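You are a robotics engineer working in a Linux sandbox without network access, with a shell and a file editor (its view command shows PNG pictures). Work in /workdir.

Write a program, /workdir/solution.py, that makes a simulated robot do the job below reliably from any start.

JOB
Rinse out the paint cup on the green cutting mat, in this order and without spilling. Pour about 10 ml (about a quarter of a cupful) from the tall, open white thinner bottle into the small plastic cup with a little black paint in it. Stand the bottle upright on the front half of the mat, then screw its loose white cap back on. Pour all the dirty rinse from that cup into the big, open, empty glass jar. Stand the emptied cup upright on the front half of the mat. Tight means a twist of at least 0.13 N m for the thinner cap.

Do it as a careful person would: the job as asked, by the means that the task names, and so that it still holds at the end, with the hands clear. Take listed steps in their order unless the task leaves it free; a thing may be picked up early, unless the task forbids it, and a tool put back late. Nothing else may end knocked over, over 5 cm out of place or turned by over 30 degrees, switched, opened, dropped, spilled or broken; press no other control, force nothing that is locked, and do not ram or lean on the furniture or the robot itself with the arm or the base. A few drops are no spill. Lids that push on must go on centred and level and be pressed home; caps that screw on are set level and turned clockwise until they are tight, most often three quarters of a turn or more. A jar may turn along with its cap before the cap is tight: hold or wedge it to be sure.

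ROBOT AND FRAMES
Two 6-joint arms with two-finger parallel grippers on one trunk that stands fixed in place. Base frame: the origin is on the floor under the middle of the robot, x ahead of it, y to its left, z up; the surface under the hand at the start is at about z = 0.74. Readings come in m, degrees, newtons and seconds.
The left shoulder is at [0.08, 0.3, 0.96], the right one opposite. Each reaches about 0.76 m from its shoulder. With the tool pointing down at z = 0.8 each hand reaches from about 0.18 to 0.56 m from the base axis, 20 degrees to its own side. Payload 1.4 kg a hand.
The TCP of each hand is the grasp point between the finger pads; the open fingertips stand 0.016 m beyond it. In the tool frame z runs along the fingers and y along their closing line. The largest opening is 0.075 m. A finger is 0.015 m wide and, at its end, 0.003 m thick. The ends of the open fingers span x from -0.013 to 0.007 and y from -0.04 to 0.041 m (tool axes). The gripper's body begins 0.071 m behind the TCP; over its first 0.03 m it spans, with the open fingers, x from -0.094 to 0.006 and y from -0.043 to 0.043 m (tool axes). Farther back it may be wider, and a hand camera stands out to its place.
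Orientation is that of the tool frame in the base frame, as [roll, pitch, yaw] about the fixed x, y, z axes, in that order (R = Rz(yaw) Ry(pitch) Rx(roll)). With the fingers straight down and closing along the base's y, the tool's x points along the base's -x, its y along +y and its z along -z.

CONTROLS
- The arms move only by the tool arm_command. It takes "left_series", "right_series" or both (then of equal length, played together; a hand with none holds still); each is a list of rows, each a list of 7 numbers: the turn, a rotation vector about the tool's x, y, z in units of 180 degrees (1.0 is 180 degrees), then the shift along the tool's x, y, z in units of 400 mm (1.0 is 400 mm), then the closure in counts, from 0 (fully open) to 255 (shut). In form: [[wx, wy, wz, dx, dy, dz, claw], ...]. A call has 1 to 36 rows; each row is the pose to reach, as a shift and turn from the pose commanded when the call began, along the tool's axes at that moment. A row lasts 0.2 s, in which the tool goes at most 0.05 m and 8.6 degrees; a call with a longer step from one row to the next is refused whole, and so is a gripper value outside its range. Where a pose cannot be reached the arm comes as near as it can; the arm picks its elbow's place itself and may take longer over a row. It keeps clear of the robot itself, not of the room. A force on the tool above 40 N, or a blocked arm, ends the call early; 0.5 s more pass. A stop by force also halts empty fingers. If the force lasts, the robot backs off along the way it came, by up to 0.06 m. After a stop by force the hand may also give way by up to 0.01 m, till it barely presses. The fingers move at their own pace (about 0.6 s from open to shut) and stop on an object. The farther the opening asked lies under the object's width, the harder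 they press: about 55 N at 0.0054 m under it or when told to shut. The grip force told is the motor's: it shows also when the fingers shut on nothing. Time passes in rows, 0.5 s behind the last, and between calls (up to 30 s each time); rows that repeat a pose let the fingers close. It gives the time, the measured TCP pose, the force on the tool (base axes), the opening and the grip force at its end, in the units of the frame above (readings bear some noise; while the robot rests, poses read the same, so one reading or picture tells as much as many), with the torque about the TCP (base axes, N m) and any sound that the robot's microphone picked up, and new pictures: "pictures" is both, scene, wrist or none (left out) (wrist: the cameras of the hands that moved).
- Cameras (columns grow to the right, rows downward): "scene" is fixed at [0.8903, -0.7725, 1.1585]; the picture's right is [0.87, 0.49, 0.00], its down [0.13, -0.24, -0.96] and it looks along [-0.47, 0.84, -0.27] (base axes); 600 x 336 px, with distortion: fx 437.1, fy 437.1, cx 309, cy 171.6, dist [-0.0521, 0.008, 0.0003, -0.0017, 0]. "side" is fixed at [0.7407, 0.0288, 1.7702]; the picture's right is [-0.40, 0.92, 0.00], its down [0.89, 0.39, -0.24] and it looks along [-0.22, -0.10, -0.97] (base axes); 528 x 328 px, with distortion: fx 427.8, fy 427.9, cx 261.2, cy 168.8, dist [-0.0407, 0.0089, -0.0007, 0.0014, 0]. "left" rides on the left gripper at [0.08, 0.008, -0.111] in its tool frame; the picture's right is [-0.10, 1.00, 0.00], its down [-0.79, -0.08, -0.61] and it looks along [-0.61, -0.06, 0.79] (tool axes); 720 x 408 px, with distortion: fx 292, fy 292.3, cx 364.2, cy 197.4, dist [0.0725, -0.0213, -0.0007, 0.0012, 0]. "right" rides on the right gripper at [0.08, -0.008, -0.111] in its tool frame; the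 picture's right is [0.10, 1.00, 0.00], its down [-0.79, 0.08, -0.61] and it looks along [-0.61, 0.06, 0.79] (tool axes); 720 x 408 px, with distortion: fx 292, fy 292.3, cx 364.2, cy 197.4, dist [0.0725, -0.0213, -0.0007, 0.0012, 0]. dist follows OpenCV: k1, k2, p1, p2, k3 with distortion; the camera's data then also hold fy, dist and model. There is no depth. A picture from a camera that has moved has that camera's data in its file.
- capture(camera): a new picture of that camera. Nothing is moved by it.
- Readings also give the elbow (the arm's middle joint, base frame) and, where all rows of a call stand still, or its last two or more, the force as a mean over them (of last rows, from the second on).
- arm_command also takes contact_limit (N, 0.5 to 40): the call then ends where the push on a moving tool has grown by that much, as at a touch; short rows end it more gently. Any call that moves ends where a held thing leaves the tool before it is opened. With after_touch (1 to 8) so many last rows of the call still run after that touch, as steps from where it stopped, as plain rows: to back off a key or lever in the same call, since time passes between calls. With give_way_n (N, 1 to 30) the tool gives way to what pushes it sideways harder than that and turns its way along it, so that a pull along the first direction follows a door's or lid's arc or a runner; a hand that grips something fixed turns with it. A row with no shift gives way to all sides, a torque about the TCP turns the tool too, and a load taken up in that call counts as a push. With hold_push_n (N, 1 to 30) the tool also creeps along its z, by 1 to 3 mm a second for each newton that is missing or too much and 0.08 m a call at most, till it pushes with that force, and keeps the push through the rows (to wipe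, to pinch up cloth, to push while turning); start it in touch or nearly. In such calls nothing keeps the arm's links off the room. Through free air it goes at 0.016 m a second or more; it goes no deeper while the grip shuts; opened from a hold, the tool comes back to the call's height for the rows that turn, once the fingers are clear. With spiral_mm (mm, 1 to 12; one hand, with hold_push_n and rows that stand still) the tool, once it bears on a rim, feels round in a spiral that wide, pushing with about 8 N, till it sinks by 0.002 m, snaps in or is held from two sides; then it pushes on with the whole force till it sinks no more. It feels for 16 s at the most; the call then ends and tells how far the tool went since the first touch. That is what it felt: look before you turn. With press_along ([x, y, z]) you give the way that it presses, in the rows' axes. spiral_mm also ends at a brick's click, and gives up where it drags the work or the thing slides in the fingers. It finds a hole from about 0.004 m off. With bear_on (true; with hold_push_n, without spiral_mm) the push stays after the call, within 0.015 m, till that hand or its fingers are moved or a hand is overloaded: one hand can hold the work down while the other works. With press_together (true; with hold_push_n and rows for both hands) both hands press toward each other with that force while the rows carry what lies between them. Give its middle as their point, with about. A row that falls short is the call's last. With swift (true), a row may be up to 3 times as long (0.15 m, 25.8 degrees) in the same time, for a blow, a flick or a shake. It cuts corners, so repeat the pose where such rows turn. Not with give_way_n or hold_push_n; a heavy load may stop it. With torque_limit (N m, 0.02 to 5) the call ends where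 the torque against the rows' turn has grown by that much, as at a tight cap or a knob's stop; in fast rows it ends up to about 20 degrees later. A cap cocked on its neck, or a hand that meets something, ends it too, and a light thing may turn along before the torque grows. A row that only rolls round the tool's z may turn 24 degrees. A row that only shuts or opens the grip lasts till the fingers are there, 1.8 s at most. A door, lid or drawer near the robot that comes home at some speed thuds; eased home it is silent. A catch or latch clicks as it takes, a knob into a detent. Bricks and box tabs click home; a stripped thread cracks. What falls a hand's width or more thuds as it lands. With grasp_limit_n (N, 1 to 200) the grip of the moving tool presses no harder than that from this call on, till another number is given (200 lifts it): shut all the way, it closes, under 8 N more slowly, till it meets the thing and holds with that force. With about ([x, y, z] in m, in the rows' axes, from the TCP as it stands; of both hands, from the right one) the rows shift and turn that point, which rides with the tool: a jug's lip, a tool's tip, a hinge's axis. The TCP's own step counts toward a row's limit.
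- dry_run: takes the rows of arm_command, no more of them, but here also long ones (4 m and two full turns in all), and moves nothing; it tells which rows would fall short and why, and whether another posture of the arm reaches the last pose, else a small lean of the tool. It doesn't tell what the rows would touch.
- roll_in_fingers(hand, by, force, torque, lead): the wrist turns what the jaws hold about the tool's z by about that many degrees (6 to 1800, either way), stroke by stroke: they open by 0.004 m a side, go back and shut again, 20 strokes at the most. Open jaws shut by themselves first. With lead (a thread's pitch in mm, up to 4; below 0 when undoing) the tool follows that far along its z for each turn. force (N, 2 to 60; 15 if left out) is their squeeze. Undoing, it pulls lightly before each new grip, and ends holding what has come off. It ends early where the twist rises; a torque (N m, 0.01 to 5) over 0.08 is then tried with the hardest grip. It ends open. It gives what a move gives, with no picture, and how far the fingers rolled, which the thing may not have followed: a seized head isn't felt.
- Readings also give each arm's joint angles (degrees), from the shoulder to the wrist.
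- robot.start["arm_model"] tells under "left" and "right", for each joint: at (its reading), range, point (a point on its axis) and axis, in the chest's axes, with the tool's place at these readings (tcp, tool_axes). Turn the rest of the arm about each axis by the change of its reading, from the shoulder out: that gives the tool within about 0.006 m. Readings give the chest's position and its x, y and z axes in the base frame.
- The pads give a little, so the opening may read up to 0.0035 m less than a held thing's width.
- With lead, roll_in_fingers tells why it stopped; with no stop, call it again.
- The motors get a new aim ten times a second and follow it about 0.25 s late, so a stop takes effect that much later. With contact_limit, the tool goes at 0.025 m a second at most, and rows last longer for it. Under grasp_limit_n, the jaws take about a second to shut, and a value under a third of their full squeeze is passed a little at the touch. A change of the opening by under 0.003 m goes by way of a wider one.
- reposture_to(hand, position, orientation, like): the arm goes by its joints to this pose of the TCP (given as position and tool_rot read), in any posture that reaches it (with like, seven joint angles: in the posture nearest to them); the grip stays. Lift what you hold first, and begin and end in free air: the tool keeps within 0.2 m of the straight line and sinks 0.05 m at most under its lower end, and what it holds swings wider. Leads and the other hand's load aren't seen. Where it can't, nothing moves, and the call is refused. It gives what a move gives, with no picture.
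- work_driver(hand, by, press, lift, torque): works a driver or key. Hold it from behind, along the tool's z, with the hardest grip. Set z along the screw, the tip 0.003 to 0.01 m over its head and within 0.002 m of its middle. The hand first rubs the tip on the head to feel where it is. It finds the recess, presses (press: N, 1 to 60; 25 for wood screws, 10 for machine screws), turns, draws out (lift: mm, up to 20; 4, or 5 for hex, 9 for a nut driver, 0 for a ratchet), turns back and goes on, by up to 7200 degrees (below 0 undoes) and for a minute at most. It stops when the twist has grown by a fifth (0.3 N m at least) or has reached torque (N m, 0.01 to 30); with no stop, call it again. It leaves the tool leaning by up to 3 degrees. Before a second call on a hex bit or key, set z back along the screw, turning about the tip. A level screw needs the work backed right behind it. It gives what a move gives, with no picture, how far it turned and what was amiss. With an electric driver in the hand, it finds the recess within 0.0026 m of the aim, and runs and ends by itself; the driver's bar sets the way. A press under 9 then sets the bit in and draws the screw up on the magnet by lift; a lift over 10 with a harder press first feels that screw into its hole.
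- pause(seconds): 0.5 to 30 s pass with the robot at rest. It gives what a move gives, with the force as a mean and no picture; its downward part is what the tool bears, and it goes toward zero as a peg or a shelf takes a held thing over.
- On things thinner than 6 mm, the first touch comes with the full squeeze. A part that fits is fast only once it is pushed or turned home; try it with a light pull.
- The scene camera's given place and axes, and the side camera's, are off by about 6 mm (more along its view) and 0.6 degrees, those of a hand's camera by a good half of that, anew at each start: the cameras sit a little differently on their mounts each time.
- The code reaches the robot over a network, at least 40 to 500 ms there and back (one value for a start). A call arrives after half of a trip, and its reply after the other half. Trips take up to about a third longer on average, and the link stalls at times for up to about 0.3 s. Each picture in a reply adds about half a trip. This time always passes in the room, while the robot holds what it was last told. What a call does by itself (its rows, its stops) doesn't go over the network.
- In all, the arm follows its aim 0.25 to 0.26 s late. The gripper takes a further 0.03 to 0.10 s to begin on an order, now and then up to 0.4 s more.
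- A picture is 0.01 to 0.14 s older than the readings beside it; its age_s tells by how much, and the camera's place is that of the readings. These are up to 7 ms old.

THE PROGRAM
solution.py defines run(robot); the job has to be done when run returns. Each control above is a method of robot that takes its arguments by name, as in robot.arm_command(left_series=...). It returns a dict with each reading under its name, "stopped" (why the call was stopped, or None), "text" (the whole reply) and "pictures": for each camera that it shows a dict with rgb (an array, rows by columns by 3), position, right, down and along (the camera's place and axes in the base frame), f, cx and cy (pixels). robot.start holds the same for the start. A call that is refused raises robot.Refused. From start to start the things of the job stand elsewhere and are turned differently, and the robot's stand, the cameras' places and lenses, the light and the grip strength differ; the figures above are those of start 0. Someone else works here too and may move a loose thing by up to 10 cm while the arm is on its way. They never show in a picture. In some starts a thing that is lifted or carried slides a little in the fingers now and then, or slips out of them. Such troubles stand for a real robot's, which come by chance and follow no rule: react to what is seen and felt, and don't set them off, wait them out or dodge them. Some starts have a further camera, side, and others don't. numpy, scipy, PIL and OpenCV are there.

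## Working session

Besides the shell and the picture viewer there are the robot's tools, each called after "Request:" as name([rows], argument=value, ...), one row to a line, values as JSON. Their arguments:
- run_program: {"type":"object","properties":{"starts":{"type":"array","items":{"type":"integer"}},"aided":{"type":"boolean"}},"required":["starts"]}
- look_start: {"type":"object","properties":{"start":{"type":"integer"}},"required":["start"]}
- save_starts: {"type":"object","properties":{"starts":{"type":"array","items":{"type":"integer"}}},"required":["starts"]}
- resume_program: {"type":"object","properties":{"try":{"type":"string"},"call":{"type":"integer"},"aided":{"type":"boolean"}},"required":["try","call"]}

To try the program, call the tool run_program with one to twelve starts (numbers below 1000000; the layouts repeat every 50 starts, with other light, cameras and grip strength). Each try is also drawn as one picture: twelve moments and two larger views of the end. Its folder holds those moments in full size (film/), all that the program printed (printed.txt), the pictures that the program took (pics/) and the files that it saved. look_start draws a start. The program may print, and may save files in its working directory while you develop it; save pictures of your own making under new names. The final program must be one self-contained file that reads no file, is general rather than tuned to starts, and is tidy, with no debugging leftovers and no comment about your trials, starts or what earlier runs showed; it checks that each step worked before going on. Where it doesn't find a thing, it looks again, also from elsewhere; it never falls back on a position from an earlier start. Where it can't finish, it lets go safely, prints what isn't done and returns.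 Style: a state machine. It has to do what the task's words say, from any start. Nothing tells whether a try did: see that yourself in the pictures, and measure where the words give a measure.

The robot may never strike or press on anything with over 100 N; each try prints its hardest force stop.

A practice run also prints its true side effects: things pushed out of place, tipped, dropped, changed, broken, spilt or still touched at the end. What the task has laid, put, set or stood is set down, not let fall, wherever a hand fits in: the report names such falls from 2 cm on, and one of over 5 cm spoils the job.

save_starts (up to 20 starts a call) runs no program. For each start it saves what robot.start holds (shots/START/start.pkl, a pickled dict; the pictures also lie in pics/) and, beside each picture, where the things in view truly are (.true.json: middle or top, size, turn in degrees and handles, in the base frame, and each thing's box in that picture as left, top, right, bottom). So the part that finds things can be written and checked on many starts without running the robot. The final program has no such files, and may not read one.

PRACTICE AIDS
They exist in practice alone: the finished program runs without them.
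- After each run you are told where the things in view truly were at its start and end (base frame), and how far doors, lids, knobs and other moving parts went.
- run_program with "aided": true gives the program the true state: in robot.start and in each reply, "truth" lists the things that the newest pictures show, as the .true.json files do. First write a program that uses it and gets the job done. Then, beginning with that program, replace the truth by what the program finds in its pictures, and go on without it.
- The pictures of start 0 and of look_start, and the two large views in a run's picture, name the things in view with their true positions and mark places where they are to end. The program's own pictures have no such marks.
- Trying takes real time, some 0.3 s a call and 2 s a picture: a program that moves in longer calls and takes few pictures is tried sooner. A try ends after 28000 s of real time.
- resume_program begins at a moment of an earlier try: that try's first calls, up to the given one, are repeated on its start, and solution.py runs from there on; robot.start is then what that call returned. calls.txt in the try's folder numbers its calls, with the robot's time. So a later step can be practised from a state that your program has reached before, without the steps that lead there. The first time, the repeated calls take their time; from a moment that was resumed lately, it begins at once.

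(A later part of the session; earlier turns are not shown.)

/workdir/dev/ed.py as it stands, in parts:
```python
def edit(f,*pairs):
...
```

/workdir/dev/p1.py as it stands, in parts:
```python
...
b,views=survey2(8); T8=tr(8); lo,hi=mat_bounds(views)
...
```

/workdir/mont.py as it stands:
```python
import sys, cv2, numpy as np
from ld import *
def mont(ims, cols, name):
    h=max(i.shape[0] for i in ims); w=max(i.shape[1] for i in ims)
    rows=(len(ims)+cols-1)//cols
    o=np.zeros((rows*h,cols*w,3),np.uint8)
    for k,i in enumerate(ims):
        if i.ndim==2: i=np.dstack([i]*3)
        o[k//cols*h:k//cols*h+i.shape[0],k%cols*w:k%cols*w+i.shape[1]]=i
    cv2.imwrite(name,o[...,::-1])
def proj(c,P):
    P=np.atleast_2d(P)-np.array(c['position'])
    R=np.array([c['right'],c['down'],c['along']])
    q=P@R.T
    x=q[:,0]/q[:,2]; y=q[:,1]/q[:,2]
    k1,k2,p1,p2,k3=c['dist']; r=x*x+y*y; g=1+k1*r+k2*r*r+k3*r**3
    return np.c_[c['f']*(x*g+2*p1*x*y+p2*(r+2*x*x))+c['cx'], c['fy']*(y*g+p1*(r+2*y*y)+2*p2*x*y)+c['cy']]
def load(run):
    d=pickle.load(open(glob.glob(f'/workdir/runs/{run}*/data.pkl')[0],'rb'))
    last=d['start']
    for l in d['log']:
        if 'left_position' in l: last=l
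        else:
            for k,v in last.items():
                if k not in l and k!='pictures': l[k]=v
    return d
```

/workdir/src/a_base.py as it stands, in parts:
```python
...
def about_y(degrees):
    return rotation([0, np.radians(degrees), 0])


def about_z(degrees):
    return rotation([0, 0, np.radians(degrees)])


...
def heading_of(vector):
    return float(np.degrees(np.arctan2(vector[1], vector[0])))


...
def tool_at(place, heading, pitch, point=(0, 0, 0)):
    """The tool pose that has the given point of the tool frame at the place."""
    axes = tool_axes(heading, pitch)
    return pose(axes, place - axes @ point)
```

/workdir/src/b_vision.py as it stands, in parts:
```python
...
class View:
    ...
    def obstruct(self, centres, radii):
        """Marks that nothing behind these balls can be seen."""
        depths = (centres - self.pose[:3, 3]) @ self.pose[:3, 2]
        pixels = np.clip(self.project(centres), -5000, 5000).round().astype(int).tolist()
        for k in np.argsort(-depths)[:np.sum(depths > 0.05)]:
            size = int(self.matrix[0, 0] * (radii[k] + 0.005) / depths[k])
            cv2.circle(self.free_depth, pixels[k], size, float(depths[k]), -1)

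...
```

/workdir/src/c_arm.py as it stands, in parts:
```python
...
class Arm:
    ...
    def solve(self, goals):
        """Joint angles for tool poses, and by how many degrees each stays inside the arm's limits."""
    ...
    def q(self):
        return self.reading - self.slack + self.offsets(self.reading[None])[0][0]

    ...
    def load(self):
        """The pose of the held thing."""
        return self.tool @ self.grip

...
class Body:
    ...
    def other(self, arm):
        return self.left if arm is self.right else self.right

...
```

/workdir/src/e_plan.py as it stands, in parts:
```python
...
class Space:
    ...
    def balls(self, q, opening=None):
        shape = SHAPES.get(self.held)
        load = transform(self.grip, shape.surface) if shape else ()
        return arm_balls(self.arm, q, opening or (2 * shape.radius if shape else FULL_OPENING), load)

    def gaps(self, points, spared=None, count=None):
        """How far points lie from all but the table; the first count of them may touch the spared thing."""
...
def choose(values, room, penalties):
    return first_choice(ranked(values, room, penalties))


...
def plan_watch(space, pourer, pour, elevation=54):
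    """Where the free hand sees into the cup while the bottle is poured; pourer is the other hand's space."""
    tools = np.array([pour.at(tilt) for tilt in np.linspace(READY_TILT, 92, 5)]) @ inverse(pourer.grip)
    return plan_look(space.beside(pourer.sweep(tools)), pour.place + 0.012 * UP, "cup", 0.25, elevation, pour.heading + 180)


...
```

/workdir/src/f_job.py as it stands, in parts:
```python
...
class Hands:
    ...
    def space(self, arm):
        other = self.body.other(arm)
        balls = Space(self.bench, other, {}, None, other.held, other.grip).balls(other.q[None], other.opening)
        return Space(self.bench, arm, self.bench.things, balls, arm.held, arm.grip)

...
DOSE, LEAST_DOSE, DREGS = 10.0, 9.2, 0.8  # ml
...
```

```bash
cd /workdir && cat src/d_world.py && cat dev/log.py dev/e7.py dev/ed.py dev/p2.py dev/p1.py
```

```text
# --------------------------------------------------------------------------- what is on the mat

SHAPES = {"bottle": BOTTLE, "cap": CAP, "cup": CUP, "spare cup": CUP, "jar": JAR}
OTHER_LOOKS = {"bottle": [CAPPED_BOTTLE], "jar": [JAR_FROM_THE_SIDE]}
# The least outline score and the least support of a fit at which a shape counts as found.
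EVIDENCE = {BOTTLE: (0.3, 0.42), CAP: (0.65, 0.58), CUP: (0.35, 0.55), JAR: (0.3, 0.48)}
CELL = GRID_PITCH / 10
# A cup whose bottom is less bright than this, against the mat, has paint in it.
DARK_BOTTOM = 1.0


def cells_in(low, high, step=CELL):
    return np.stack(np.meshgrid(np.arange(low[0], high[0], step), np.arange(low[1], high[1], step), [0.0],
                                indexing="ij"), -1)[:, :, 0]


def mat_bounds(views):
    """The corners of the green patch on the table."""
    cells = cells_in((0.2, -0.7), (1.0, 0.7), 0.004)
    votes = np.zeros(cells.shape[:2])
    for view in views:
        votes += view.sees(cells) * (view.at(view.mat, cells) - 0.3)
    labels, count = ndimage.label(ndimage.binary_opening(votes > 0, iterations=2))
    sizes = np.bincount(labels.ravel(), minlength=2)[1:]
    if sizes.max() < 500:
        raise Setback("the mat is not seen")
    patch = np.isin(labels, 1 + np.nonzero(sizes > 0.2 * sizes.max())[0])
    xs, ys = cells[patch.sum(1) > 12, 0, 0], cells[0, patch.sum(0) > 6, 1]
    return np.array([xs[0], ys[0]]), np.array([xs[-1], ys[-1]])


def outline_scores(views, shape, places):
    """For each place, how well the views show the shape standing there against the mat."""
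    scores = np.full(len(places), -1.0)
    opaque = shape in (BOTTLE, CAP)
    cloud = shape.surface[::7] * (0.8, 0.8, 0.9)
    alive = np.arange(len(places))
    for view in views:
        covered = view.sample(view.pale, view.project(places[alive, None] + cloud), outside=1) > 0.4
        alive = alive[covered.mean(1) > (0.85 if opaque else 0.5)]
    total, count = np.zeros(len(alive)), np.zeros(len(alive))
    for view in views if len(alive) else []:
        points, tangents = (part[:, shape.kinds != CREASE][:, ::3] for part in shape.edges(view.pose[:3, 3] - places[alive]))
        points = points + places[alive, None]
        pixels, normals = edge_pixels(view, points, tangents)
        inner, middle, outer = (view.sample(view.pale, pixels + k * normals) for k in (-2, 0, 3))
        line = shape.kinds[shape.kinds != CREASE][::3] == LINE
        merit = np.clip((np.where(line, middle, np.maximum(inner, middle) / 2 + inner / 2) - outer) / 0.3, -1, 1)
        bright = view.sample(view.smooth, pixels - 2.5 * normals).min(-1) > 90
        if opaque:
            merit = np.where(bright, merit + 0.15, -0.3)
        elif shape is JAR:
            merit = np.where(bright, np.minimum(merit, 0), merit)
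        seen = view.sees(points)
        total += (merit * seen).sum(1)
        count += np.maximum(seen.sum(1), 0.6 * seen.shape[1])
    scores[alive] = total / np.maximum(count, 1)
    return scores


def find_standing(views, shape, low, high):
    """The poses at which the shape is seen standing between two corners, the surest first."""
    least_score, least_support = EVIDENCE[shape]
    places = cells_in(low, high).reshape(-1, 3)
    scores = outline_scores(views, shape, places)
    found = []
    for _ in range(6):
        best = scores.argmax()
        if scores[best] < least_score:
            break
        frame, support = fit_shape(views, shape, standing(places[best]), 0.002)
        if support > least_support:
            found.append((scores[best] + support, frame))
        scores[np.linalg.norm(places - places[best], axis=1) < 1.6 * shape.radius] = -1
    return [frame for _, frame in sorted(found, key=lambda item: -item[0])]


def recognise(view, name, frame):
    """Refines the pose of a standing thing; gives it and how sure it is that the thing is there (up to 1)."""
    results = []
    for shape in [SHAPES[name], *OTHER_LOOKS.get(name, ())]:
        found, support = fit_shape([view], shape, frame, 0.003, 0.0004 if view.on_grid else 0.002)
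        results.append((found, (support + agreement(view, shape, found)) / 2))
    return max(results, key=lambda result: result[1])


def bottom_brightness(views, frame):
    """How bright a cup's bottom is, at its darkest, against the mat around it."""
    middle = frame[:3, 3]
    return min((np.median(view.at(view.smooth, middle + 0.008 * RING + 0.004 * UP)[:, 1])
                / np.median(view.at(view.smooth, middle + 0.04 * RING)[:, 1])
                for view in views if view.sees(middle)), default=np.inf)


def liquid_in(view, frame):
    """The millilitres in a standing cup, by the dark liquid's edge on its far wall; None if no edge shows."""
    middle, eye, step, floor = frame[:3, 3], view.pose[:3, 3], 0.0001, 0.001
    levels = np.arange(-0.002, 0.035, step)
    radii = CUP.radius_at(levels) - 0.0009
    wall = np.array([direction(heading_of(middle - eye) + aside) for aside in range(-66, 67, 3)])
    points = middle + radii[:, None, None] * wall + levels[:, None, None] * UP
    pixels, normals = edge_pixels(view, points, np.cross(UP, wall))
    below, above = (view.sample(view.smooth[..., 1], pixels + side * normals) + 6 for side in (-1, 1))
    rim = view.project([middle + CUP.height * UP + CUP.radius * direction(heading) for heading in range(0, 360, 2)])
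    rim_width = 2.2 + 0.001 * view.matrix[0, 0] / distance(eye, middle)
    weights = np.clip(cKDTree(rim).query(pixels)[0] - rim_width, 0, 1) * view.sees(points)
    # A level that lies mostly behind the near rim gets the benefit of the doubt.
    contrast = ((np.clip((above - below) / (above + below), -0.3, 0.3) * weights).sum(1) + 0.5) / (weights.sum(1) + 8)
    if contrast.max() < 0.07:
        return None
    slope = (np.clip(above - below, -30, 30) * weights).sum(1) / (weights.sum(1) + 1)
    level = levels[(slope * (np.abs(levels - levels[contrast.argmax()]) < 0.002)).argmax()]
    return float(1e6 * np.pi * step * (radii[(levels > floor) & (levels < level)] ** 2).sum())


class Bench:
    """What is known of the mat and of the things on it."""

    VOXEL = 2 * CELL

    def __init__(self, low, high):
        self.low, self.high = low, high
        self.things, self.doubted, self.false_alarms = {}, set(), Counter()
        self.corner, self.field = np.zeros(3), np.ones((2, 2, 2))

    @property
    def middle(self):
        """The middle of the mat's front half."""
        return np.array([self.low[0] + 0.12, (self.low[1] + self.high[1]) / 2, 0])

    def vanished(self, view):
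        """The things in whose place the view shows the bare mat."""
        def bare(shape, frame):
            points = transform(frame, shape.surface * (0.8, 0.8, 0.9))
            return np.mean(view.sees(points) & (view.at(view.pale, points) < 0.42)) > (0.5 if shape is JAR else 0.25)

        return [name for name, frame in self.things.items() if bare(SHAPES[name], frame)]

    def take_stock(self, views, names, clean_cup_near=None):
        """Finds the named things anew; one that is merely hidden keeps its place.

        The paint cup is the darker one, or, once emptied, the one nearer to where it was last.
        """
        gone = self.doubted.union(*map(self.vanished, views))
        found, self.doubted = {}, set()
        for shape in (BOTTLE, CAP, CUP, JAR):
            wanted = [name for name in names if SHAPES[name] is shape]
            frames = [frame for frame in (find_standing(views, shape, self.low - 0.05, self.high + 0.05) if wanted else [])
                      if all(distance(frame[:2, 3], other[:2, 3]) > shape.radius + SHAPES[name].radius - 0.01
                             for name, other in found.items())]
            if "cup" in wanted and clean_cup_near is not None:
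                frames = sorted(frames[:2], key=lambda frame: distance(frame[:2, 3], clean_cup_near[:2]))
            elif "cup" in wanted:
                frames = sorted(frames[:2], key=lambda frame: bottom_brightness(views, frame))
                if frames and bottom_brightness(views, frames[0]) > DARK_BOTTOM:
                    wanted.remove("cup")
            found.update(zip(wanted, frames))
        self.false_alarms.update(name for name in gone & set(found) & set(self.things)
                                 if distance(found[name][:3, 3], self.things[name][:3, 3]) < 0.006)
        self.things = {**{name: frame for name, frame in self.things.items() if name not in gone}, **found}

    def map_clutter(self, views):
        """Space is free where some view shows the bare mat through it, and above that."""
        def clear(points):
            return np.any([view.sees(points) & (view.at(view.mat, points) > 0.5) for view in views], 0)

        cells = cells_in(self.low - 0.16, self.high + 0.2, self.VOXEL)
        known = [transform(frame, SHAPES[name].surface) for name, frame in self.things.items()]
        explained = np.array([view.at(view.silhouette(known), cells) > 0.5 for view in views])
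        seen = np.array([view.sees(cells) for view in views])
        inside = np.all((cells[..., :2] > self.low + 0.008) & (cells[..., :2] < self.high - 0.008), -1)
        covered = inside & ~clear(cells) & ((seen & ~explained).any(0) | ~explained.any(0))
        labels, _ = ndimage.label(covered, np.ones((3, 3)))
        covered &= np.bincount(labels.ravel())[labels] > 4
        heights = np.full(covered.shape, -1.0)
        for z in np.arange(0.005, 0.245, 0.005):
            heights[covered] = z
            covered[covered] = ~clear(cells[covered] + z * UP)
        # Off the mat nothing proves space free, so it counts as taken, but for the aisle at the left.
        x, y = cells[..., 0], cells[..., 1]
        heights[(x > self.low[0]) & ((x > self.high[0]) | (y < self.low[1]) | (y > self.high[1] + 0.15))] = 0.18
        solid = np.arange(0, 0.32, self.VOXEL) <= heights[..., None]
        self.corner, self.field = cells[0, 0], (ndimage.distance_transform_edt(~solid) - 0.5) * self.VOXEL

    def clutter_gap(self, points):
        voxels = np.moveaxis((points - self.corner) / self.VOXEL, -1, 0)
        return ndimage.map_coordinates(self.field, voxels, order=1, mode="nearest")

    def table_gap(self, points):
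        beside = np.maximum(self.low[0] - points[..., 0], points[..., 1] - self.high[1]) - 0.015
        return np.where(beside > 0, np.hypot(beside, np.maximum(points[..., 2], 0)), points[..., 2])

    def on_front_half(self, places, margin=0.0):
        x, y = np.moveaxis(places - self.middle, -1, 0)[:2]
        return (np.abs(x) < 0.1 - margin) & (np.abs(y) < (self.high[1] - self.low[1]) / 2 - 0.065 - margin)



import pickle, traceback, time as _time
LOG = []
def _fmt(x):
    if isinstance(x, np.ndarray): return '[' + ' '.join(('%.2f' if np.abs(x).max() < 1 else '%.1f') % v for v in x.ravel()) + ']'
    if isinstance(x, (float, np.floating)): return '%.2f' % x
    return str(x)
def _pack(v):
    if isinstance(v, View): return dict(png=cv2.imencode('.png', v.rgb.astype(np.uint8))[1], matrix=v.matrix, dist=v.distortion, pose=v.pose, tool=v.tool, opening=v.opening)
    if isinstance(v, list): return [_pack(x) for x in v]
    return v
def note(*a, **k):
    text = ' '.join(_fmt(x) for x in a)
    LOG.append(dict(label=a[0], args=[str(x) if isinstance(x, (Exception, tuple)) else x for x in a[1:]], text=text, call=len(Spy.calls), **{n: _pack(v) for n, v in k.items()}))
class Spy:
    calls = []
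    def __init__(s, r): s.r = r; s.start = r.start; s.Refused = r.Refused
    def __getattr__(s, n):
        def f(**k):
            r = getattr(s.r, n)(**k); Spy.calls.append((n, k, {a: b for a, b in r.items() if a != 'pictures'})); return r
        return f
def logged(main, robot):
    try: main(Spy(robot))
    except Exception: note('CRASH', traceback.format_exc()); print(traceback.format_exc()[-600:])
    open('log.txt', 'w').write(''.join('%d c%d %s\n' % (i, l['call'], l['text']) for i, l in enumerate(LOG)))
    pickle.dump(dict(log=LOG, calls=Spy.calls, start={a: b for a, b in robot.start.items() if a != 'pictures'}), open('data.pkl', 'wb'))
def run(robot): logged(lambda r: Job(r).run(), robot)
def edit(f,*pairs):
    p='/workdir/'+f if '/' in f else __import__('glob').glob(f'/workdir/src/{f}_*.py')[0]; s=open(p).read()
    for pr in pairs:
        if len(pr)==2:
            assert pr[0] in s,('missing',pr[0][:60]); s=s.replace(*pr)
        else:
            i=s.index(pr[0]); j=s.index(pr[1],i+1) if pr[1] else len(s); s=s[:i]+pr[2]+s[j:]
    open(p,'w').write(s)
from p1 import *
import sys
def chain(i,move=None):
    c,T=layout(i); j=Job.__new__(Job); j.body=b; j.bench=c; out=[]; t=time.time()
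    if move:
        rng=np.random.default_rng(i*7+len(move))
        for _ in range(200):
            p=c.things[move][:3,3]+rng.uniform(0.04,0.1)*direction(rng.uniform(0,360))
            sp=Space(c,b.left,{k:v for k,v in c.things.items() if k!=move})
            if min(sp.gaps(np.array([p,p+0.03*UP])))>SHAPES[move].radius+0.015 and np.all(p[:2]>c.low+SHAPES[move].radius) and np.all(p[:2]<c.high-SHAPES[move].radius): break
        out.append(f'{move} {((p-c.things[move][:3,3])[:2]*1000).round()}'); c.things[move]=standing(p)
    def site(plan,name,*pros):
        a=plan.value.arm; H=Space(c,a,c.things).holding(name,inverse(plan.value.tool)@c.things[name]); c.things=H.things
        a.reading=a.solve(plan.value.tool)[0][0]
        s=plan_site(H,*pros); ok=bool(s); s=s or plan_site(H); c.things[name]=standing(s.value[:3,3]) if s else None
        out.append(f'site{"" if ok else "!"} {m(s)}'); return s
    def show(n,p): out.append(f'{n} {p.value.arm.side[0] if p else ""}{m(p)}'); return p
    def rest():
        f=show('fill',j.plan_filling(c.things))
        if not f:
            s=show('shiftcup',j.plan_shifting('cup'))
            if not s or not site(s,'cup',j.plan_filling): return
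            f=show('fill',j.plan_filling(c.things))
            if not f: return
        un=j.plan_emptying({k:v for k,v in c.things.items() if k!='bottle'})
        def free(th): p=j.plan_emptying(th); return Choice(AMPLE_ROOM-un.merit+p.merit if p else 0,None)
        if not site(f,'bottle',j.plan_closing,*([free] if un else [])): return
        if not show('close',j.plan_closing(c.things)): return
        c.things.pop('cap'); e=show('empty',j.plan_emptying(c.things))
        if not e:
            s=show('shiftcup',j.plan_shifting('cup'))
            if not s or not site(s,'cup',j.plan_emptying): return
            e=show('empty',j.plan_emptying(c.things))
        return e and site(e,'cup')
    ok=rest()
    print(i,'ok  ' if ok else 'FAIL',' | '.join(out),round(time.time()-t),flush=True)
if __name__=='__main__':
    for mv in sys.argv[1].split(','):
        for i in eval(sys.argv[2]): chain(i,None if mv=='none' else mv)
from h import *
import copy
def survey2(i):
    d=pickle.load(open(f'/workdir/runs/007_start{i}/data.pkl','rb')); b=Body(Fake(d['start'])); views=[]
    for arm in b.arms:
        arm.mount=fit_mount([r['pictures'][arm.side] for r in d['replies']],inverse(arm.chain(arm.reading[None],True)[0][0])@View(d['start']['pictures'][arm.side]).pose)
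        for r in d['replies']: arm.read(r); views.append(b.look(arm,r['pictures'][arm.side]))
    return b,views
b,views=survey2(8); T8=tr(8); lo,hi=mat_bounds(views)
B=Bench(lo,hi); B.take_stock(views,list(SHAPES)); B.map_clutter(views); off=B.things['cup'][:2,3]-T8['cup']
def layout(i):
    T=tr(i); sh=T['mat']-T8['mat']-off; c=copy.copy(B); c.low=lo+sh; c.high=hi+sh; c.corner=B.corner+np.r_[sh,0]
    c.things={n:standing(T[n.split()[0]]) for n in SHAPES}; return c,T
for a in b.arms: a.terms[:]=0; a.reading=a.home
def m(c): return '  - ' if c is None else f'{c.merit*1000:4.0f}'
if __name__=='__main__':
  for i in range(0,50,2):
    c,T=layout(i); t=time.time(); L,R=(Space(c,a,c.things) for a in b.arms)
    if i<3:
        for a in b.arms: p=rest_pose(a,np.r_[T['mat'],0]); q,mg=a.solve(p); print(p[:3,3].round(2),np.degrees(q).round(),mg)
    g=plan_take_and_pour(L,'bottle','cup',b.right); H=L.holding('bottle',inverse(g.value.tool)@c.things['bottle'])
    p=plan_pour(H,'cup',b.right).value; w=plan_watch(Space(c,b.right,H.things),H,p)
    if w: ray=c.things['cup'][:3,3]+0.012*UP-(w.value@b.right.mount)[:3,3]
    print(i,T['mat'],'bottle',m(g),round(tilt_of(g.value.tool)-90),round(g.value.tool[2,3],3),p.heading,round(p.spin+heading_of(g.value.tool[:3,2])),'watch',m(w),w and (round(float(np.linalg.norm(ray)),2),round(np.degrees(np.arcsin(-unit(ray)[2]))),round(heading_of(ray))),round(time.time()-t,1))
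```

```bash
cd /workdir && cat dev/lv.sh && for r in 015 016 017 018; do dev/lv.sh $r; done 2>&1 | cut -c1-330; cat dev/h.py
```

```text
#!/bin/bash
# dose summaries
for d in /workdir/runs/$1_start*; do echo -n "${d##*_}: "; grep -E " (level|pour|splash) " $d/log.txt | grep -v SETBACK | awk '{ if ($3=="level") printf "%s ", $4; else if ($3=="splash") printf "[%.1f/%s]",$4,$5; else printf "| %s%.0f) ", $4, $5}'; echo; done
start1: | (240,103) 4.05 [81.0/4]3.73 [81.6/4]4.13 [82.2/4]3.41 [82.8/4]3.81 [83.3/4]4.38 [83.8/4]4.54 [84.4/4]4.38 [85.0/4]None | (240,103) 3.65 [81.0/4]3.25 [81.6/4]4.62 [81.7/8]4.29 [82.3/8]4.29 [82.9/8]3.97 [83.5/8]4.21 [84.1/8]4.21 [84.7/8]3.97 [85.3/8]4.95 [85.5/8]4.62 [86.2/8]8.93 [86.4/8]14.09 
start10: | (240,106) 3.97 [81.0/4]4.13 [81.6/4]3.97 [82.2/4]3.89 [82.8/4]3.97 [83.4/4]4.13 [84.0/4]4.05 [84.6/4]None | (240,106) 3.65 [81.0/4]3.89 [81.6/4]3.97 [82.2/4]3.89 [82.8/4]4.21 [83.4/4]4.46 [84.0/4]3.17 [84.6/4]4.21 [84.7/8]4.95 [85.0/8]5.79 [85.4/8]None | (240,106) 6.81 [81.0/4]7.16 [81.6/4]6.64 [82.2/4]7.42 [82.5/4]7.
start29: | (250,28) 3.57 [81.0/4]3.81 [81.6/4]3.49 [82.2/4]3.65 [82.8/4]3.57 [83.4/4]3.73 [84.0/4]3.57 [84.6/4]3.89 [85.2/4]4.38 [85.7/4]8.04 [85.9/7]12.31 [86.2/0]14.39 
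start7: | (240,74) 3.57 [81.0/4]3.65 [81.6/4]3.73 [82.2/4]3.97 [82.8/4]3.81 [83.4/4]3.73 [84.0/4]3.65 [84.6/4]
start1: 
start10: 
start38: 
start7: 
start1: | (250,104) 3.25 [82.0/0]3.09 [82.6/0]3.57 [82.9/0]3.57 [83.5/0]3.65 [84.0/0]3.25 [84.5/0]3.25 [85.1/0]3.65 [85.5/0]4.46 [85.8/0]4.70 [86.2/0]6.72 [86.4/0]9.11 [86.5/0]12.50 [86.5/0]13.59 
start7: | (130,-113) 4.05 [82.0/0]3.97 [82.6/0]4.29 [83.0/0]4.13 [83.5/0]3.97 [84.1/0]| (130,-114) 4.05 [82.0/0]3.89 [82.6/0]3.81 [83.1/0]3.97 [83.6/0]3.97 [84.1/0]3.97 [84.7/0]2.39 | (120,-114) 3.57 [82.0/0]3.65 [82.5/0]3.57 [83.0/0]3.65 [83.5/0]3.81 [83.9/0]3.41 [84.5/0]3.09 [85.1/0]3.25 [85.5/0]6.21 [85.7/0]7.95 [85.9/0]8.57 
start105: | (240,76) 3.33 [83.5/0]3.65 [84.1/0]None | (240,77) 3.57 [83.5/0]3.97 [83.9/0]3.81 [84.5/0]3.17 [85.0/0]4.13 [85.4/0]4.79 [85.7/0]4.79 [86.3/0]
start110: | (240,106) 3.33 [83.5/0]3.09 [84.1/0]2.94 [84.6/0]2.86 [85.2/0]3.17 [85.8/0]5.20 [86.0/0]7.16 [86.2/0]8.75 [86.4/0]11.73 [86.5/0]16.13 
start116: | (240,113) 3.41 [83.5/0]3.41 [84.1/0]3.17 [84.6/0]3.17 [85.2/0]2.86 [85.8/0]4.13 [86.2/0]5.62 [86.4/0]7.42 [86.6/0]7.95 [87.0/0]11.64 [87.0/0]14.09 
start120: 
start127: | (250,68) 4.05 [83.5/0]4.29 [83.9/0]4.46 [84.3/0]4.13 [84.9/0]3.57 [85.5/0]4.38 [85.8/0]7.59 [86.0/0]9.66 [86.2/0]10.97 [86.4/0]13.39 
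start136: | (250,74) 4.29 [83.5/0]4.38 [84.0/0]4.21 [84.5/0]4.13 [85.1/0]3.73 [85.7/0]4.87 [85.9/0]6.47 [86.2/0]7.95 [86.4/0]9.76 [86.6/0]14.29 
start138: | (250,118) 4.38 [83.5/0]4.38 [84.1/0]4.13 [84.6/0]4.46 [85.0/0]4.62 [85.5/0]4.05 [86.0/0]6.21 [86.2/0]8.21 [86.4/0]12.31 [86.3/0]15.00 
start144: | (260,89) 4.05 [83.5/0]| (250,89) 3.73 [83.5/0]| (240,74) 3.97 [83.5/0]3.49 [84.1/0]3.41 [84.6/0]3.89 [85.1/0]4.95 [85.3/0]6.64 [85.6/0]7.86 [85.8/0]9.85 [86.0/0]13.49 
import sys; sys.path[:0]=['/workdir','/workdir/dev']
from mont import *
import time
for f in sorted(glob.glob('/workdir/src/[a-y]_*.py')): exec(compile(open(f).read(),f,'exec'))
np.set_printoptions(suppress=True,linewidth=200)
class Fake:
    class Refused(Exception): pass
    def __init__(s,start): s.start=start
S7=[0,1,2,3,7,8,14,20,27,31,36,43]
def tr(i):
    t={}
    for x in truth(i%50): t.setdefault(x['name'],np.array(x.get('centre',x.get('top'))))
    m=t['green cutting mat']
    return dict(mat=m[:2],bottle=t['thinner bottle'][:2],cup=t['paint cup'][:2],jar=t['waste jar'][:2],cap=m[:2]+(0.05,0.01),spare=m[:2]+(-0.014,0.095))
def survey(i,verbose=False):
    d=pickle.load(open(f'/workdir/runs/007_start{i}/data.pkl','rb'))
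    b=Body(Fake(d['start'])); views=[]
    for arm in b.arms:
        v=View(d['start']['pictures'][arm.side]); m=inverse(arm.tool)@v.pose
        arm.mount=fit_mount([r['pictures'][arm.side] for r in d['replies']],m)
        if verbose>1: print(arm.side,'mount',(twist_between(m,arm.mount)*([1000]*3+[57.3]*3)).round(1))
    for r in d['replies']:
        for arm in b.arms:
            arm.read(r); t0=arm.tool; v=b.look(arm,r['pictures'][arm.side]); v.side=arm.side; views.append(v)
            if verbose: print(arm.side,v.on_grid,v.dbg,(getattr(v,"slide",np.zeros(2))*1000).round(1),(twist_between(t0,arm.tool)*([1000]*3+[57.3]*3)).round(1), (arm.terms[BASE]*1000).round(1), np.degrees(arm.terms[OFFSET]).round(1))
    b.off=off_grid(b.origin-tr(i)['mat']-(0.0110,0.0207))
    return d,b,views
def u8(v): return np.ascontiguousarray(v.rgb.clip(0,255).astype(np.uint8))
def draw_shape(im,v,shape,frame,scale=1,org=(0,0),col=(255,0,0)):
    p,t=shape.edges(transform(inverse(frame),v.pose[:3,3])); px=v.project(transform(frame,p))
    for x,y in (px-org+0.5)*scale-0.5: cv2.circle(im,(int(round(x)),int(round(y))),1 if scale>2 else 0,col,-1)
def crop(v,centre,half,size=320,shapes=(),flip=True):
    c=v.project(np.array(centre)); hp=int(half*v.matrix[0,0]/((centre-v.pose[:3,3])@v.pose[:3,2]))+1
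    org=c.round().astype(int)-hp; s=size/(2*hp)
    im=np.pad(u8(v),((900,900),(900,900),(0,0)))[org[1]+900:org[1]+900+2*hp,org[0]+900:org[0]+900+2*hp]
    im=cv2.resize(im,(size,size),interpolation=cv2.INTER_CUBIC)
    for sh,fr in shapes: draw_shape(im,v,sh,fr,s,org)
    return im[::-1,::-1] if flip else im
def unpack(p):
    if isinstance(p,list): return [unpack(x) for x in p]
    v=View(dict(rgb=cv2.imdecode(p['png'],1),f=p['matrix'][0,0],fy=p['matrix'][1,1],cx=p['matrix'][0,2],cy=p['matrix'][1,2],dist=p['dist'],right=[1,0,0],down=[0,1,0],along=[0,0,1],position=np.zeros(3)))
    v.pose=p['pose']
    if p['tool'] is not None: v.attach(p['tool'],p['opening'])
    return v
def runlog(n,s): return pickle.load(open(f'/workdir/runs/{n:03d}_start{s}/data.pkl','rb'))
class Replay:
    class Refused(Exception): pass
    def __init__(s,n,st):
        s.dir=f'/workdir/runs/{n:03d}_start{st}'; d=runlog(n,st); s.calls=d['calls']; s.k=0
        s.start=d.get('start') or pickle.load(open(f'/workdir/runs/007_start{st}/data.pkl','rb'))['start']
        s.groups=sorted({f.split('/')[-1][:3] for f in glob.glob(s.dir+'/pics/*.png')})
        if 'pictures' not in s.start: s.start['pictures']=s.pics()
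        else: s.groups.pop(0)
    def pics(s):
        g=s.groups.pop(0)
        return {f.split('_')[-1][:-4]:dict(json.load(open(f[:-3]+'json')),rgb=cv2.imread(f)[...,::-1]) for f in glob.glob(f'{s.dir}/pics/{g}_*.png')}
    def __getattr__(s,n):
        def f(**k):
            if s.k>=len(s.calls): raise EOFError
            m,kk,r=s.calls[s.k]; s.k+=1; assert m==n,(m,n,s.k)
            return dict(r,pictures=s.pics() if n=='capture' or 'pictures' in kk else {})
        return f
def module_of(n,st):
    import types; m=types.ModuleType('sol'); exec(compile(open(f'/workdir/runs/{n:03d}_start{st}/solution.py').read(),'sol','exec'),m.__dict__); return m
def draw_support(v,shape,frame):
    im=u8(v); p,t=shape.edges(transform(inverse(frame),v.pose[:3,3])); p,t=transform(frame,p),t@frame[:3,:3].T
    seen=v.sees(p); px,nr=edge_pixels(v,p[seen],t[seen]); o,s=edge_candidates(v,px,nr,shape.kinds[seen],4); sup=(s*np.exp(-0.5*o**2)).max(1)
    for (x,y),q in zip(px,sup): cv2.circle(im,(int(round(x)),int(round(y))),1,(0,255,0) if q>0.5 else (255,255,0) if q>0.25 else (255,0,0),-1)
    return im
def label(im,text):
    im=np.ascontiguousarray(im); cv2.putText(im,text,(2,14),0,0.5,(0,0,0),3); cv2.putText(im,text,(2,14),0,0.5,(255,255,0)); return im

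def job_at(n,s,c):
    """the Job of run n (its own code) as it stood when it wanted call c+1, rebuilt with the present classes"""
    import os
    p=f'/workdir/runs/{n:03d}_start{s}/job{c}.pkl'
    if not os.path.exists(p):
        m=module_of(n,s); sys.modules['sol']=m; r=Replay(n,s); r.calls=r.calls[:c]; m.note=lambda *a,**k:None; m.print=lambda *a:None
        j=m.Job(m.Spy(r))
        try: j.run()
        except EOFError: pass
        j.body.robot=None
        class P(pickle.Pickler):
            def persistent_id(self,o): return next((k for k,v in m.__dict__.items() if v is o),None) if isinstance(o,m.Shape) else None
        P(open(p,'wb')).dump(j)
    class U(pickle.Unpickler):
        def find_class(self,mod,name): return globals()[name] if mod=='sol' else super().find_class(mod,name)
        def persistent_load(self,k): return globals()[k]
    return U(open(p,'rb')).load()
def note(*a,**k): pass
```

```bash
cd /workdir && grep -E " (grip bottle|level|splash) " runs/018_start136/log.txt | cut -c1-110 | head -50; grep -E " (grip bottle|level|splash) " runs/018_start110/log.txt | cut -c1-110 | tail -22; sed -n '/^def fit_shape/,/^def agreement/p' src/b_vision.py
```

```text
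13 c18 grip bottle 0.42 59.00 [-0.83 0.28 -0.62 0.02 0.02 -0.05] [0.42 0.42 0.34 0.28 0.26 0.23 0.21]
15 c23 grip bottle 0.52 59.00 [0.27 -0.45 -0.43 -0.00 0.00 0.01] [0.52 0.50 0.47 0.36 0.36 0.33 0.29]
16 c25 grip bottle 0.58 59.00 [0.02 0.15 0.12 -0.03 -0.19 0.09] [0.58 0.58 0.58 0.38 0.40 0.38 0.38]
19 c28 level 4.29 63.99
20 c29 grip bottle 0.58 59.00 [0.02 -0.04 0.07 -0.00 -0.04 0.01] [0.58 0.58 0.58 0.42 0.39 0.39 0.39]
21 c29 splash 83.50 0
22 c31 level 4.38 64.43
23 c32 grip bottle 0.56 59.00 [-0.20 0.05 -0.11 -0.02 0.03 0.05] [0.56 0.56 0.56 0.38 0.40 0.39 0.35]
24 c32 splash 83.97 0
25 c34 level 4.21 64.41
26 c35 grip bottle 0.57 59.00 [0.03 -0.09 0.18 0.02 -0.09 -0.06] [0.57 0.57 0.57 0.41 0.39 0.39 0.35]
27 c35 splash 84.53 0
28 c37 level 4.13 64.36
29 c38 grip bottle 0.57 59.00 [-0.10 0.01 0.22 0.00 -0.09 -0.00] [0.57 0.57 0.57 0.41 0.40 0.39 0.39]
30 c38 splash 85.10 0
31 c40 level 3.73 64.41
32 c41 grip bottle 0.57 59.00 [-0.14 -0.01 0.03 0.00 -0.06 -0.01] [0.57 0.56 0.56 0.40 0.40 0.39 0.39]
33 c41 splash 85.66 0
34 c43 level 4.87 64.32
35 c44 grip bottle 0.57 59.00 [0.02 -0.06 0.05 0.01 -0.02 -0.04] [0.57 0.57 0.57 0.39 0.40 0.38 0.39]
36 c44 splash 85.94 0
37 c46 level 6.47 64.14
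38 c47 grip bottle 0.56 59.00 [-0.07 0.01 0.28 -0.01 -0.13 0.03] [0.56 0.56 0.56 0.38 0.40 0.38 0.38]
39 c47 splash 86.17 0
40 c49 level 7.95 64.31
41 c50 grip bottle 0.56 59.00 [0.10 -0.02 -0.13 -0.01 0.13 0.04] [0.56 0.56 0.56 0.39 0.38 0.38 0.38]
42 c50 splash 86.41 0
43 c52 level 9.76 64.38
44 c53 grip bottle 0.56 59.00 [-0.16 0.03 0.19 0.01 -0.16 -0.02] [0.56 0.56 0.56 0.38 0.40 0.38 0.34]
45 c53 splash 86.62 0
46 c55 level 14.29 64.21
47 c58 grip bottle 0.45 59.00 [-0.8 0.0 1.2 -0.0 -0.4 0.0] [0.45 0.45 0.45 0.30 0.29 0.25 0.23]
50 c61 grip bottle 0.41 59.00 [0.44 -0.17 -0.73 0.03 0.37 -0.09] [0.41 0.41 0.41 0.29 0.25 0.22 0.21]
25 c33 splash 84.63 0
26 c35 level 2.86 64.64
27 c36 grip bottle 0.65 59.20 [-0.13 -0.07 -0.08 0.02 0.00 -0.08] [0.65 0.65 0.65 0.47 0.43 0.41 0.40]
28 c36 splash 85.19 0
29 c38 level 3.17 64.65
30 c39 grip bottle 0.65 59.20 [0.03 0.14 0.02 -0.02 0.00 0.09] [0.65 0.65 0.65 0.48 0.47 0.42 0.43]
31 c39 splash 85.76 0
32 c41 level 5.20 64.64
33 c42 grip bottle 0.64 59.20 [-0.01 -0.02 0.07 0.01 -0.04 -0.03] [0.64 0.64 0.64 0.48 0.44 0.43 0.42]
34 c42 splash 85.99 0
35 c44 level 7.16 64.70
36 c45 grip bottle 0.65 59.20 [-0.02 -0.02 0.06 -0.00 -0.02 0.01] [0.65 0.65 0.64 0.45 0.44 0.43 0.44]
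37 c45 splash 86.19 0
38 c47 level 8.75 64.53
39 c48 grip bottle 0.65 59.20 [-0.06 -0.01 0.13 0.00 -0.08 -0.01] [0.65 0.65 0.65 0.47 0.46 0.42 0.44]
40 c48 splash 86.41 0
41 c50 level 11.73 64.63
42 c51 grip bottle 0.66 59.20 [0.06 -0.01 -0.02 0.00 0.03 -0.01] [0.66 0.66 0.66 0.49 0.45 0.42 0.44]
43 c51 splash 86.49 0
44 c53 level 16.13 64.73
45 c56 grip bottle 0.52 59.20 [-0.27 -0.07 0.29 0.01 0.02 -0.03] [0.52 0.51 0.51 0.38 0.36 0.31 0.32]
48 c59 grip bottle 0.49 59.20 [0.28 -0.15 -0.37 0.01 0.13 -0.06] [0.49 0.49 0.48 0.36 0.33 0.33 0.31]
def fit_shape(views, shape, frame, shift, lift=0.0, lean=0.0, pivot=0.0):
    """Refines a shape's pose; gives the pose and how well it is borne out (0 to 1).

    It may be off by about shift across its axis and lift along it, and lean by about lean
    degrees about the point of its axis at the height pivot.
    """
    def placed(x):
        return frame @ shifted(turned(np.eye(4), rotation([x[3], x[4], 0]), pivot * UP), x[:3])

    def model(view, x):
        where = placed(x)
        points, tangents = shape.edges(transform(inverse(where), view.pose[:3, 3]))
        return transform(where, points), tangents @ where[:3, :3].T, shape.kinds

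    x, support = fit_edges(views, model, [shift, shift, lift, np.radians(lean), np.radians(lean)])
    return placed(x), support


def agreement(view, shape, frame):
```

```bash
cd /workdir/dev && cat > /tmp/e.py <<'EOF'
from ed import edit
edit('c',
('''        self.lift, self.lift_point = 0.0, np.zeros(3)
''','''        self.lift, self.lift_point = 0.0, np.zeros(3)
        self.berth = 0.0
'''),
('''            for arm in commands:
                arm.command = arm.reading.copy()
            raise''','''            for arm in commands:
                arm.command = arm.reading.copy()
            # The robot knows its own bulk best: from now on the arms give each other a wider berth.
            for arm in self.arms:
                arm.berth += 0.006 * ("other arm" in str(refusal))
            raise'''))
edit('e',
('''    def sweep(self, tools, opening=None):''','''    def balls(self''','''    def bulk(self, q, opening=None):
        """Balls that the other arm must keep clear of while this one takes all of these postures."""
        centres, radii = self.balls(q, opening)
        return centres.reshape(-1, 3), np.tile(np.where(radii, np.maximum(radii, FINGER_BULK), 0), len(centres))

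    def sweep(self, tools, opening=None):
        return self.bulk(self.arm.solve(tools)[0], opening)

'''),
('''TRUNK_FRONT = 0.11
''','''TRUNK_FRONT = 0.11
FINGER_BULK = 0.012  # the robot keeps its arms apart as if the fingers had this radius
'''),
('''    def gaps(self, points, spared=None, count=None):
''','''    def gaps(self, points, spared=None, count=None, berth=0.0):
'''),
('''cKDTree(centres[0]).query''','''cKDTree(centres).query'''),
('''(apart - np.append(radii, 0)[nearest]).min(-1))''','''(apart - np.append(radii, 0)[nearest]).min(-1) - berth)'''),
('''        return (np.minimum(table, self.gaps(centres, touching, delicate)) - radii).min(1)''',
'''        berth = self.arm.berth + np.where(radii, np.maximum(FINGER_BULK - radii, 0), 0)
        return (np.minimum(table, self.gaps(centres, touching, delicate, berth)) - radii).min(1)'''),
('''def look_pose(''','''def plan_watch(''','''def look_pose(arm, target, reach, elevation, heading, dip=15, squint=0):
    """The tool pose whose camera sees the target dip degrees under the middle of its picture, then turned aside by squint."""
    camera = target - reach * (about_z(heading) @ about_y(elevation))[:, 0]
    return tool_at(camera, heading + squint, elevation + 37.7 - dip, arm.mount[:3, 3])


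def plan_look(space, target, subject, reach, elevation, heading):
    """A pose, near the one asked for, from which the camera has a free sight of the subject at the target."""
    options = np.array(list(itertools.product((1, 1.15, 1.3, 1.5, 1.75, 2), (0, -12, -6, 6, 14),
                                              range(-60, 61, 15), (15, 24, 4), (0, -35, 35))))
    tools = np.array([look_pose(space.arm, target, reach * further, elevation + higher, heading + aside, dip, squint)
                      for further, higher, aside, dip, squint in options])
    sight = np.linspace(target, (tools @ space.arm.mount)[:, :3, 3], 30, axis=1)[:, 3:]
    room = space.room(tools[:, None])
    if subject:
        room = np.minimum(room, space.gaps(sight, subject).min(1) - 0.008)
    penalties = np.abs(options - (1, 0, 0, 15, 0)) @ (0.012, 2e-4, 1e-4, 1e-4, 5e-5) + 0.005 * (options[:, 1] < -10)
    return choose(tools, room, penalties)


'''),
('''    return tool_at(camera, heading_of(middle - camera), 50, arm.mount[:3, 3])''','''    return tool_at(camera, np.clip(heading_of(middle - camera), -45, 45), 50, arm.mount[:3, 3])'''))
edit('f',
('''other.held, other.grip).balls(other.q[None], other.opening)''','''other.held, other.grip).bulk(other.q[None], other.opening)'''),
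('''        centres, radii = self.space(arm).other_balls
        view.obstruct(centres[0], radii)
''','''        view.obstruct(*self.space(arm).other_balls)
'''),
('''np.clip(DOSE - amount, 0, 2.6)
            self.dosing_tilt += 0.35 * (''','''np.clip(DOSE - amount, 0, 1.5)
            self.dosing_tilt += (0.4 if amount < 1 else 0.25) * ('''))
EOF
python3 /tmp/e.py 2>&1 || (cp /tmp/e.py x.py && python3 x.py); grep -n "Refused\|refus" /workdir/runs/018_start138/log.txt | head -3 | cut -c1-400; sed -n '/def obstruct/,/def sees/p' ../src/b_vision.py
cat > q1.py <<'EOF'
from p1 import *
for a in b.arms:
    for hd in range(-70,71,10):
        camera = a.points[0] * (1, 1, 0) + (0.16, 0.11 * np.sign(a.points[0, 1]), 0.35)
        p=tool_at(camera,hd,50,a.mount[:3,3]); q,mg=a.solve(p); print(a.side,hd,np.degrees(q).round(),mg.round())
EOF
python3 q1.py
```

```text
Traceback (most recent call last):
  File "/tmp/e.py", line 1, in <module>
    from ed import edit
ModuleNotFoundError: No module named 'ed'
    def obstruct(self, centres, radii):
        """Marks that nothing behind these balls can be seen."""
        depths = (centres - self.pose[:3, 3]) @ self.pose[:3, 2]
        pixels = np.clip(self.project(centres), -5000, 5000).round().astype(int).tolist()
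        for k in np.argsort(-depths)[:np.sum(depths > 0.05)]:
            size = int(self.matrix[0, 0] * (radii[k] + 0.005) / depths[k])
            cv2.circle(self.free_depth, pixels[k], size, float(depths[k]), -1)

    def at(self, image, points):
        return self.sample(image, self.project(points))

    def sees(self, points):
left -70 [[-16. -19. 104.  88.  50. -84.]] [-1.]
left -60 [[-16. -19. 104.  83.  51. -72.]] [5.]
left -50 [[-16. -18. 105.  75.  54. -60.]] [13.]
left -40 [[-17. -18. 105.  69.  57. -50.]] [19.]
left -30 [[-19. -17. 105.  63.  61. -41.]] [25.]
left -20 [[-20. -16. 105.  59.  65. -33.]] [29.]
left -10 [[-22. -15. 105.  55.  70. -26.]] [33.]
left 0 [[-24. -15. 105.  53.  75. -19.]] [35.]
left 10 [[-26. -14. 104.  51.  80. -13.]] [37.]
left 20 [[-29. -13. 104.  50.  84.  -7.]] [38.]
left 30 [[-31. -13. 104.  49.  89.  -1.]] [39.]
left 40 [[-34. -12. 103.  49.  94.   5.]] [39.]
left 50 [[-36. -12. 103.  50.  99.  11.]] [38.]
left 60 [[-39. -12. 103.  51. 104.  17.]] [37.]
left 70 [[-41. -12. 103.  53. 108.  23.]] [35.]
right -70 [[-41. -13. 103.  53. 108.  23.]] [35.]
right -60 [[-39. -13. 103.  51. 103.  17.]] [37.]
right -50 [[-36. -13. 104.  50.  99.  11.]] [38.]
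right -40 [[-34. -13. 104.  49.  94.   5.]] [39.]
right -30 [[-32. -13. 104.  49.  89.  -1.]] [39.]
right -20 [[-29. -13. 104.  50.  84.  -7.]] [38.]
right -10 [[-27. -14. 104.  51.  79. -13.]] [37.]
right 0 [[-25. -15. 105.  53.  74. -19.]] [35.]
right 10 [[-23. -15. 105.  55.  70. -26.]] [33.]
right 20 [[-21. -16. 105.  59.  65. -33.]] [29.]
right 30 [[-19. -17. 105.  63.  61. -42.]] [25.]
right 40 [[-18. -18. 105.  69.  57. -51.]] [19.]
right 50 [[-17. -18. 105.  75.  54. -61.]] [13.]
right 60 [[-16. -18. 104.  83.  51. -72.]] [5.]
right 70 [[-16. -18. 104.  88.  50. -85.]] [-1.]
```

```bash
cd /workdir && grep -n "SETBACK" runs/018_start138/log.txt runs/018_start105/log.txt | cut -c1-300 | head -6; git status 2>/dev/null | head -2; grep -n "berth" src/*.py | head -20
```

```text
runs/018_start138/log.txt:96:95 c112 SETBACK the right arm fell short
runs/018_start138/log.txt:98:97 c116 SETBACK the left arm fell short
runs/018_start138/log.txt:100:99 c117 SETBACK the left arm fell short
runs/018_start138/log.txt:102:101 c118 SETBACK the left arm fell short
runs/018_start138/log.txt:104:103 c119 SETBACK the left arm fell short
runs/018_start138/log.txt:106:105 c120 SETBACK the left arm fell short
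src/c_arm.py:46:        self.berth = 0.0
src/c_arm.py:258:            # The robot knows its own bulk best: from now on the arms give each other a wider berth.
src/c_arm.py:260:                arm.berth += 0.006 * ("other arm" in str(refusal))
src/e_plan.py:65:    def gaps(self, points, spared=None, count=None, berth=0.0):
src/e_plan.py:77:            gaps = np.minimum(gaps, (apart - np.append(radii, 0)[nearest]).min(-1) - berth)
src/e_plan.py:88:        berth = self.arm.berth + np.where(radii, np.maximum(FINGER_BULK - radii, 0), 0)
src/e_plan.py:89:        return (np.minimum(table, self.gaps(centres, touching, delicate, berth)) - radii).min(1)
```

```bash
cd /workdir/dev && python3 - <<'EOF'
import pickle
for s in (138,105):
    d=pickle.load(open(f'/workdir/runs/018_start{s}/data.pkl','rb'))
    n=0
    for k,(m,a,r) in enumerate(d['calls']):
        if 'out of reach' in r.get('text',''):
            print(s,k+1,r['stopped'],r['text'][:420].replace('\n',' | ')); n+=1
            if n>2: break
EOF
```

```text
138 112 None time: 287.1 | left_position: [0.5008, -0.2008, 0.8243] | left_tool_rot: [-175.8, 76.0, -175.3] | left_force: [-0.4, 1.0, 1.9] | left_ft_torque: [-0.12, 0.11, -0.13] | left_gripper_width: 0.0601 | left_gripper_force: 37.2 | left_joint angles: [59.9, 75.4, 0.0, 48.2, -6.9, 147.5, 24.0] | left_elbow: [0.1981, 0.062, 1.026] | right_position: [0.4941, -0.2021, 0.9342] | right_tool_rot: [178.5, 33.7, -150.7] | right_force: [5.0, -1.6, 4.8] | righ
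138 116 None time: 299.3 | left_position: [0.4416, -0.1967, 0.9591] | left_tool_rot: [-179.1, 75.5, -179.0] | left_force: [2.6, -3.6, -1.8] | left_ft_torque: [-0.12, -0.02, 0.02] | left_gripper_width: 0.0749 | left_gripper_force: 0.1 | left_joint angles: [65.0, 54.4, 0.0, 56.6, 10.5, 151.3, 28.5] | left_elbow: [0.1589, 0.0871, 1.1138] | left hand out of reach, approached as far as the arm can: row 5 (row 5: the arm would meet the other arm; short 
138 117 None time: 300.7 | left_position: [0.4413, -0.197, 0.9592] | left_tool_rot: [-179.0, 75.5, -179.0] | left_force: [0.2, -0.3, -2.5] | left_ft_torque: [-0.07, 0.01, 0.03] | left_gripper_width: 0.0749 | left_gripper_force: 0.0 | left_joint angles: [65.0, 54.4, 0.0, 56.5, 10.5, 151.4, 28.5] | left_elbow: [0.1589, 0.0871, 1.1138] | left hand out of reach, approached as far as the arm can: row 1 (row 1: the arm would meet the other arm; short by
105 69 None time: 148.4 | left_position: [0.568, 0.1257, 0.7884] | left_tool_rot: [137.7, -10.3, 76.0] | left_force: [0.4, 0.2, 0.4] | left_ft_torque: [-0.08, 0.12, 0.05] | left_gripper_width: 0.0587 | left_gripper_force: 29.3 | left_joint angles: [28.7, 47.3, 0.0, 102.3, -10.0, 107.3, -85.7] | left_elbow: [0.2481, 0.197, 1.139] | left hand out of reach, approached as far as the arm can: row 14 (row 14: the arm would meet the other arm; short by 
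105 70 None time: 149.2 | left_position: [0.5679, 0.1257, 0.7884] | left_tool_rot: [137.7, -10.3, 76.0] | left_force: [1.1, 0.1, 0.1] | left_ft_torque: [-0.08, 0.14, 0.01] | left_gripper_width: 0.0587 | left_gripper_force: 29.6 | left_joint angles: [28.7, 47.3, 0.0, 102.3, -10.0, 107.4, -85.7] | left_elbow: [0.2481, 0.197, 1.139] | left hand out of reach, approached as far as the arm can: row 1 (row 1: the arm would meet the other arm; short by 0
105 71 None time: 150.0 | left_position: [0.5679, 0.1257, 0.7883] | left_tool_rot: [137.7, -10.3, 76.0] | left_force: [0.5, 0.0, -0.2] | left_ft_torque: [-0.09, 0.11, 0.0] | left_gripper_width: 0.0587 | left_gripper_force: 29.7 | left_joint angles: [28.7, 47.3, 0.0, 102.3, -10.0, 107.4, -85.7] | left_elbow: [0.2481, 0.197, 1.139] | left hand out of reach, approached as far as the arm can: row 1 (row 1: the arm would meet the other arm; short by 0
```

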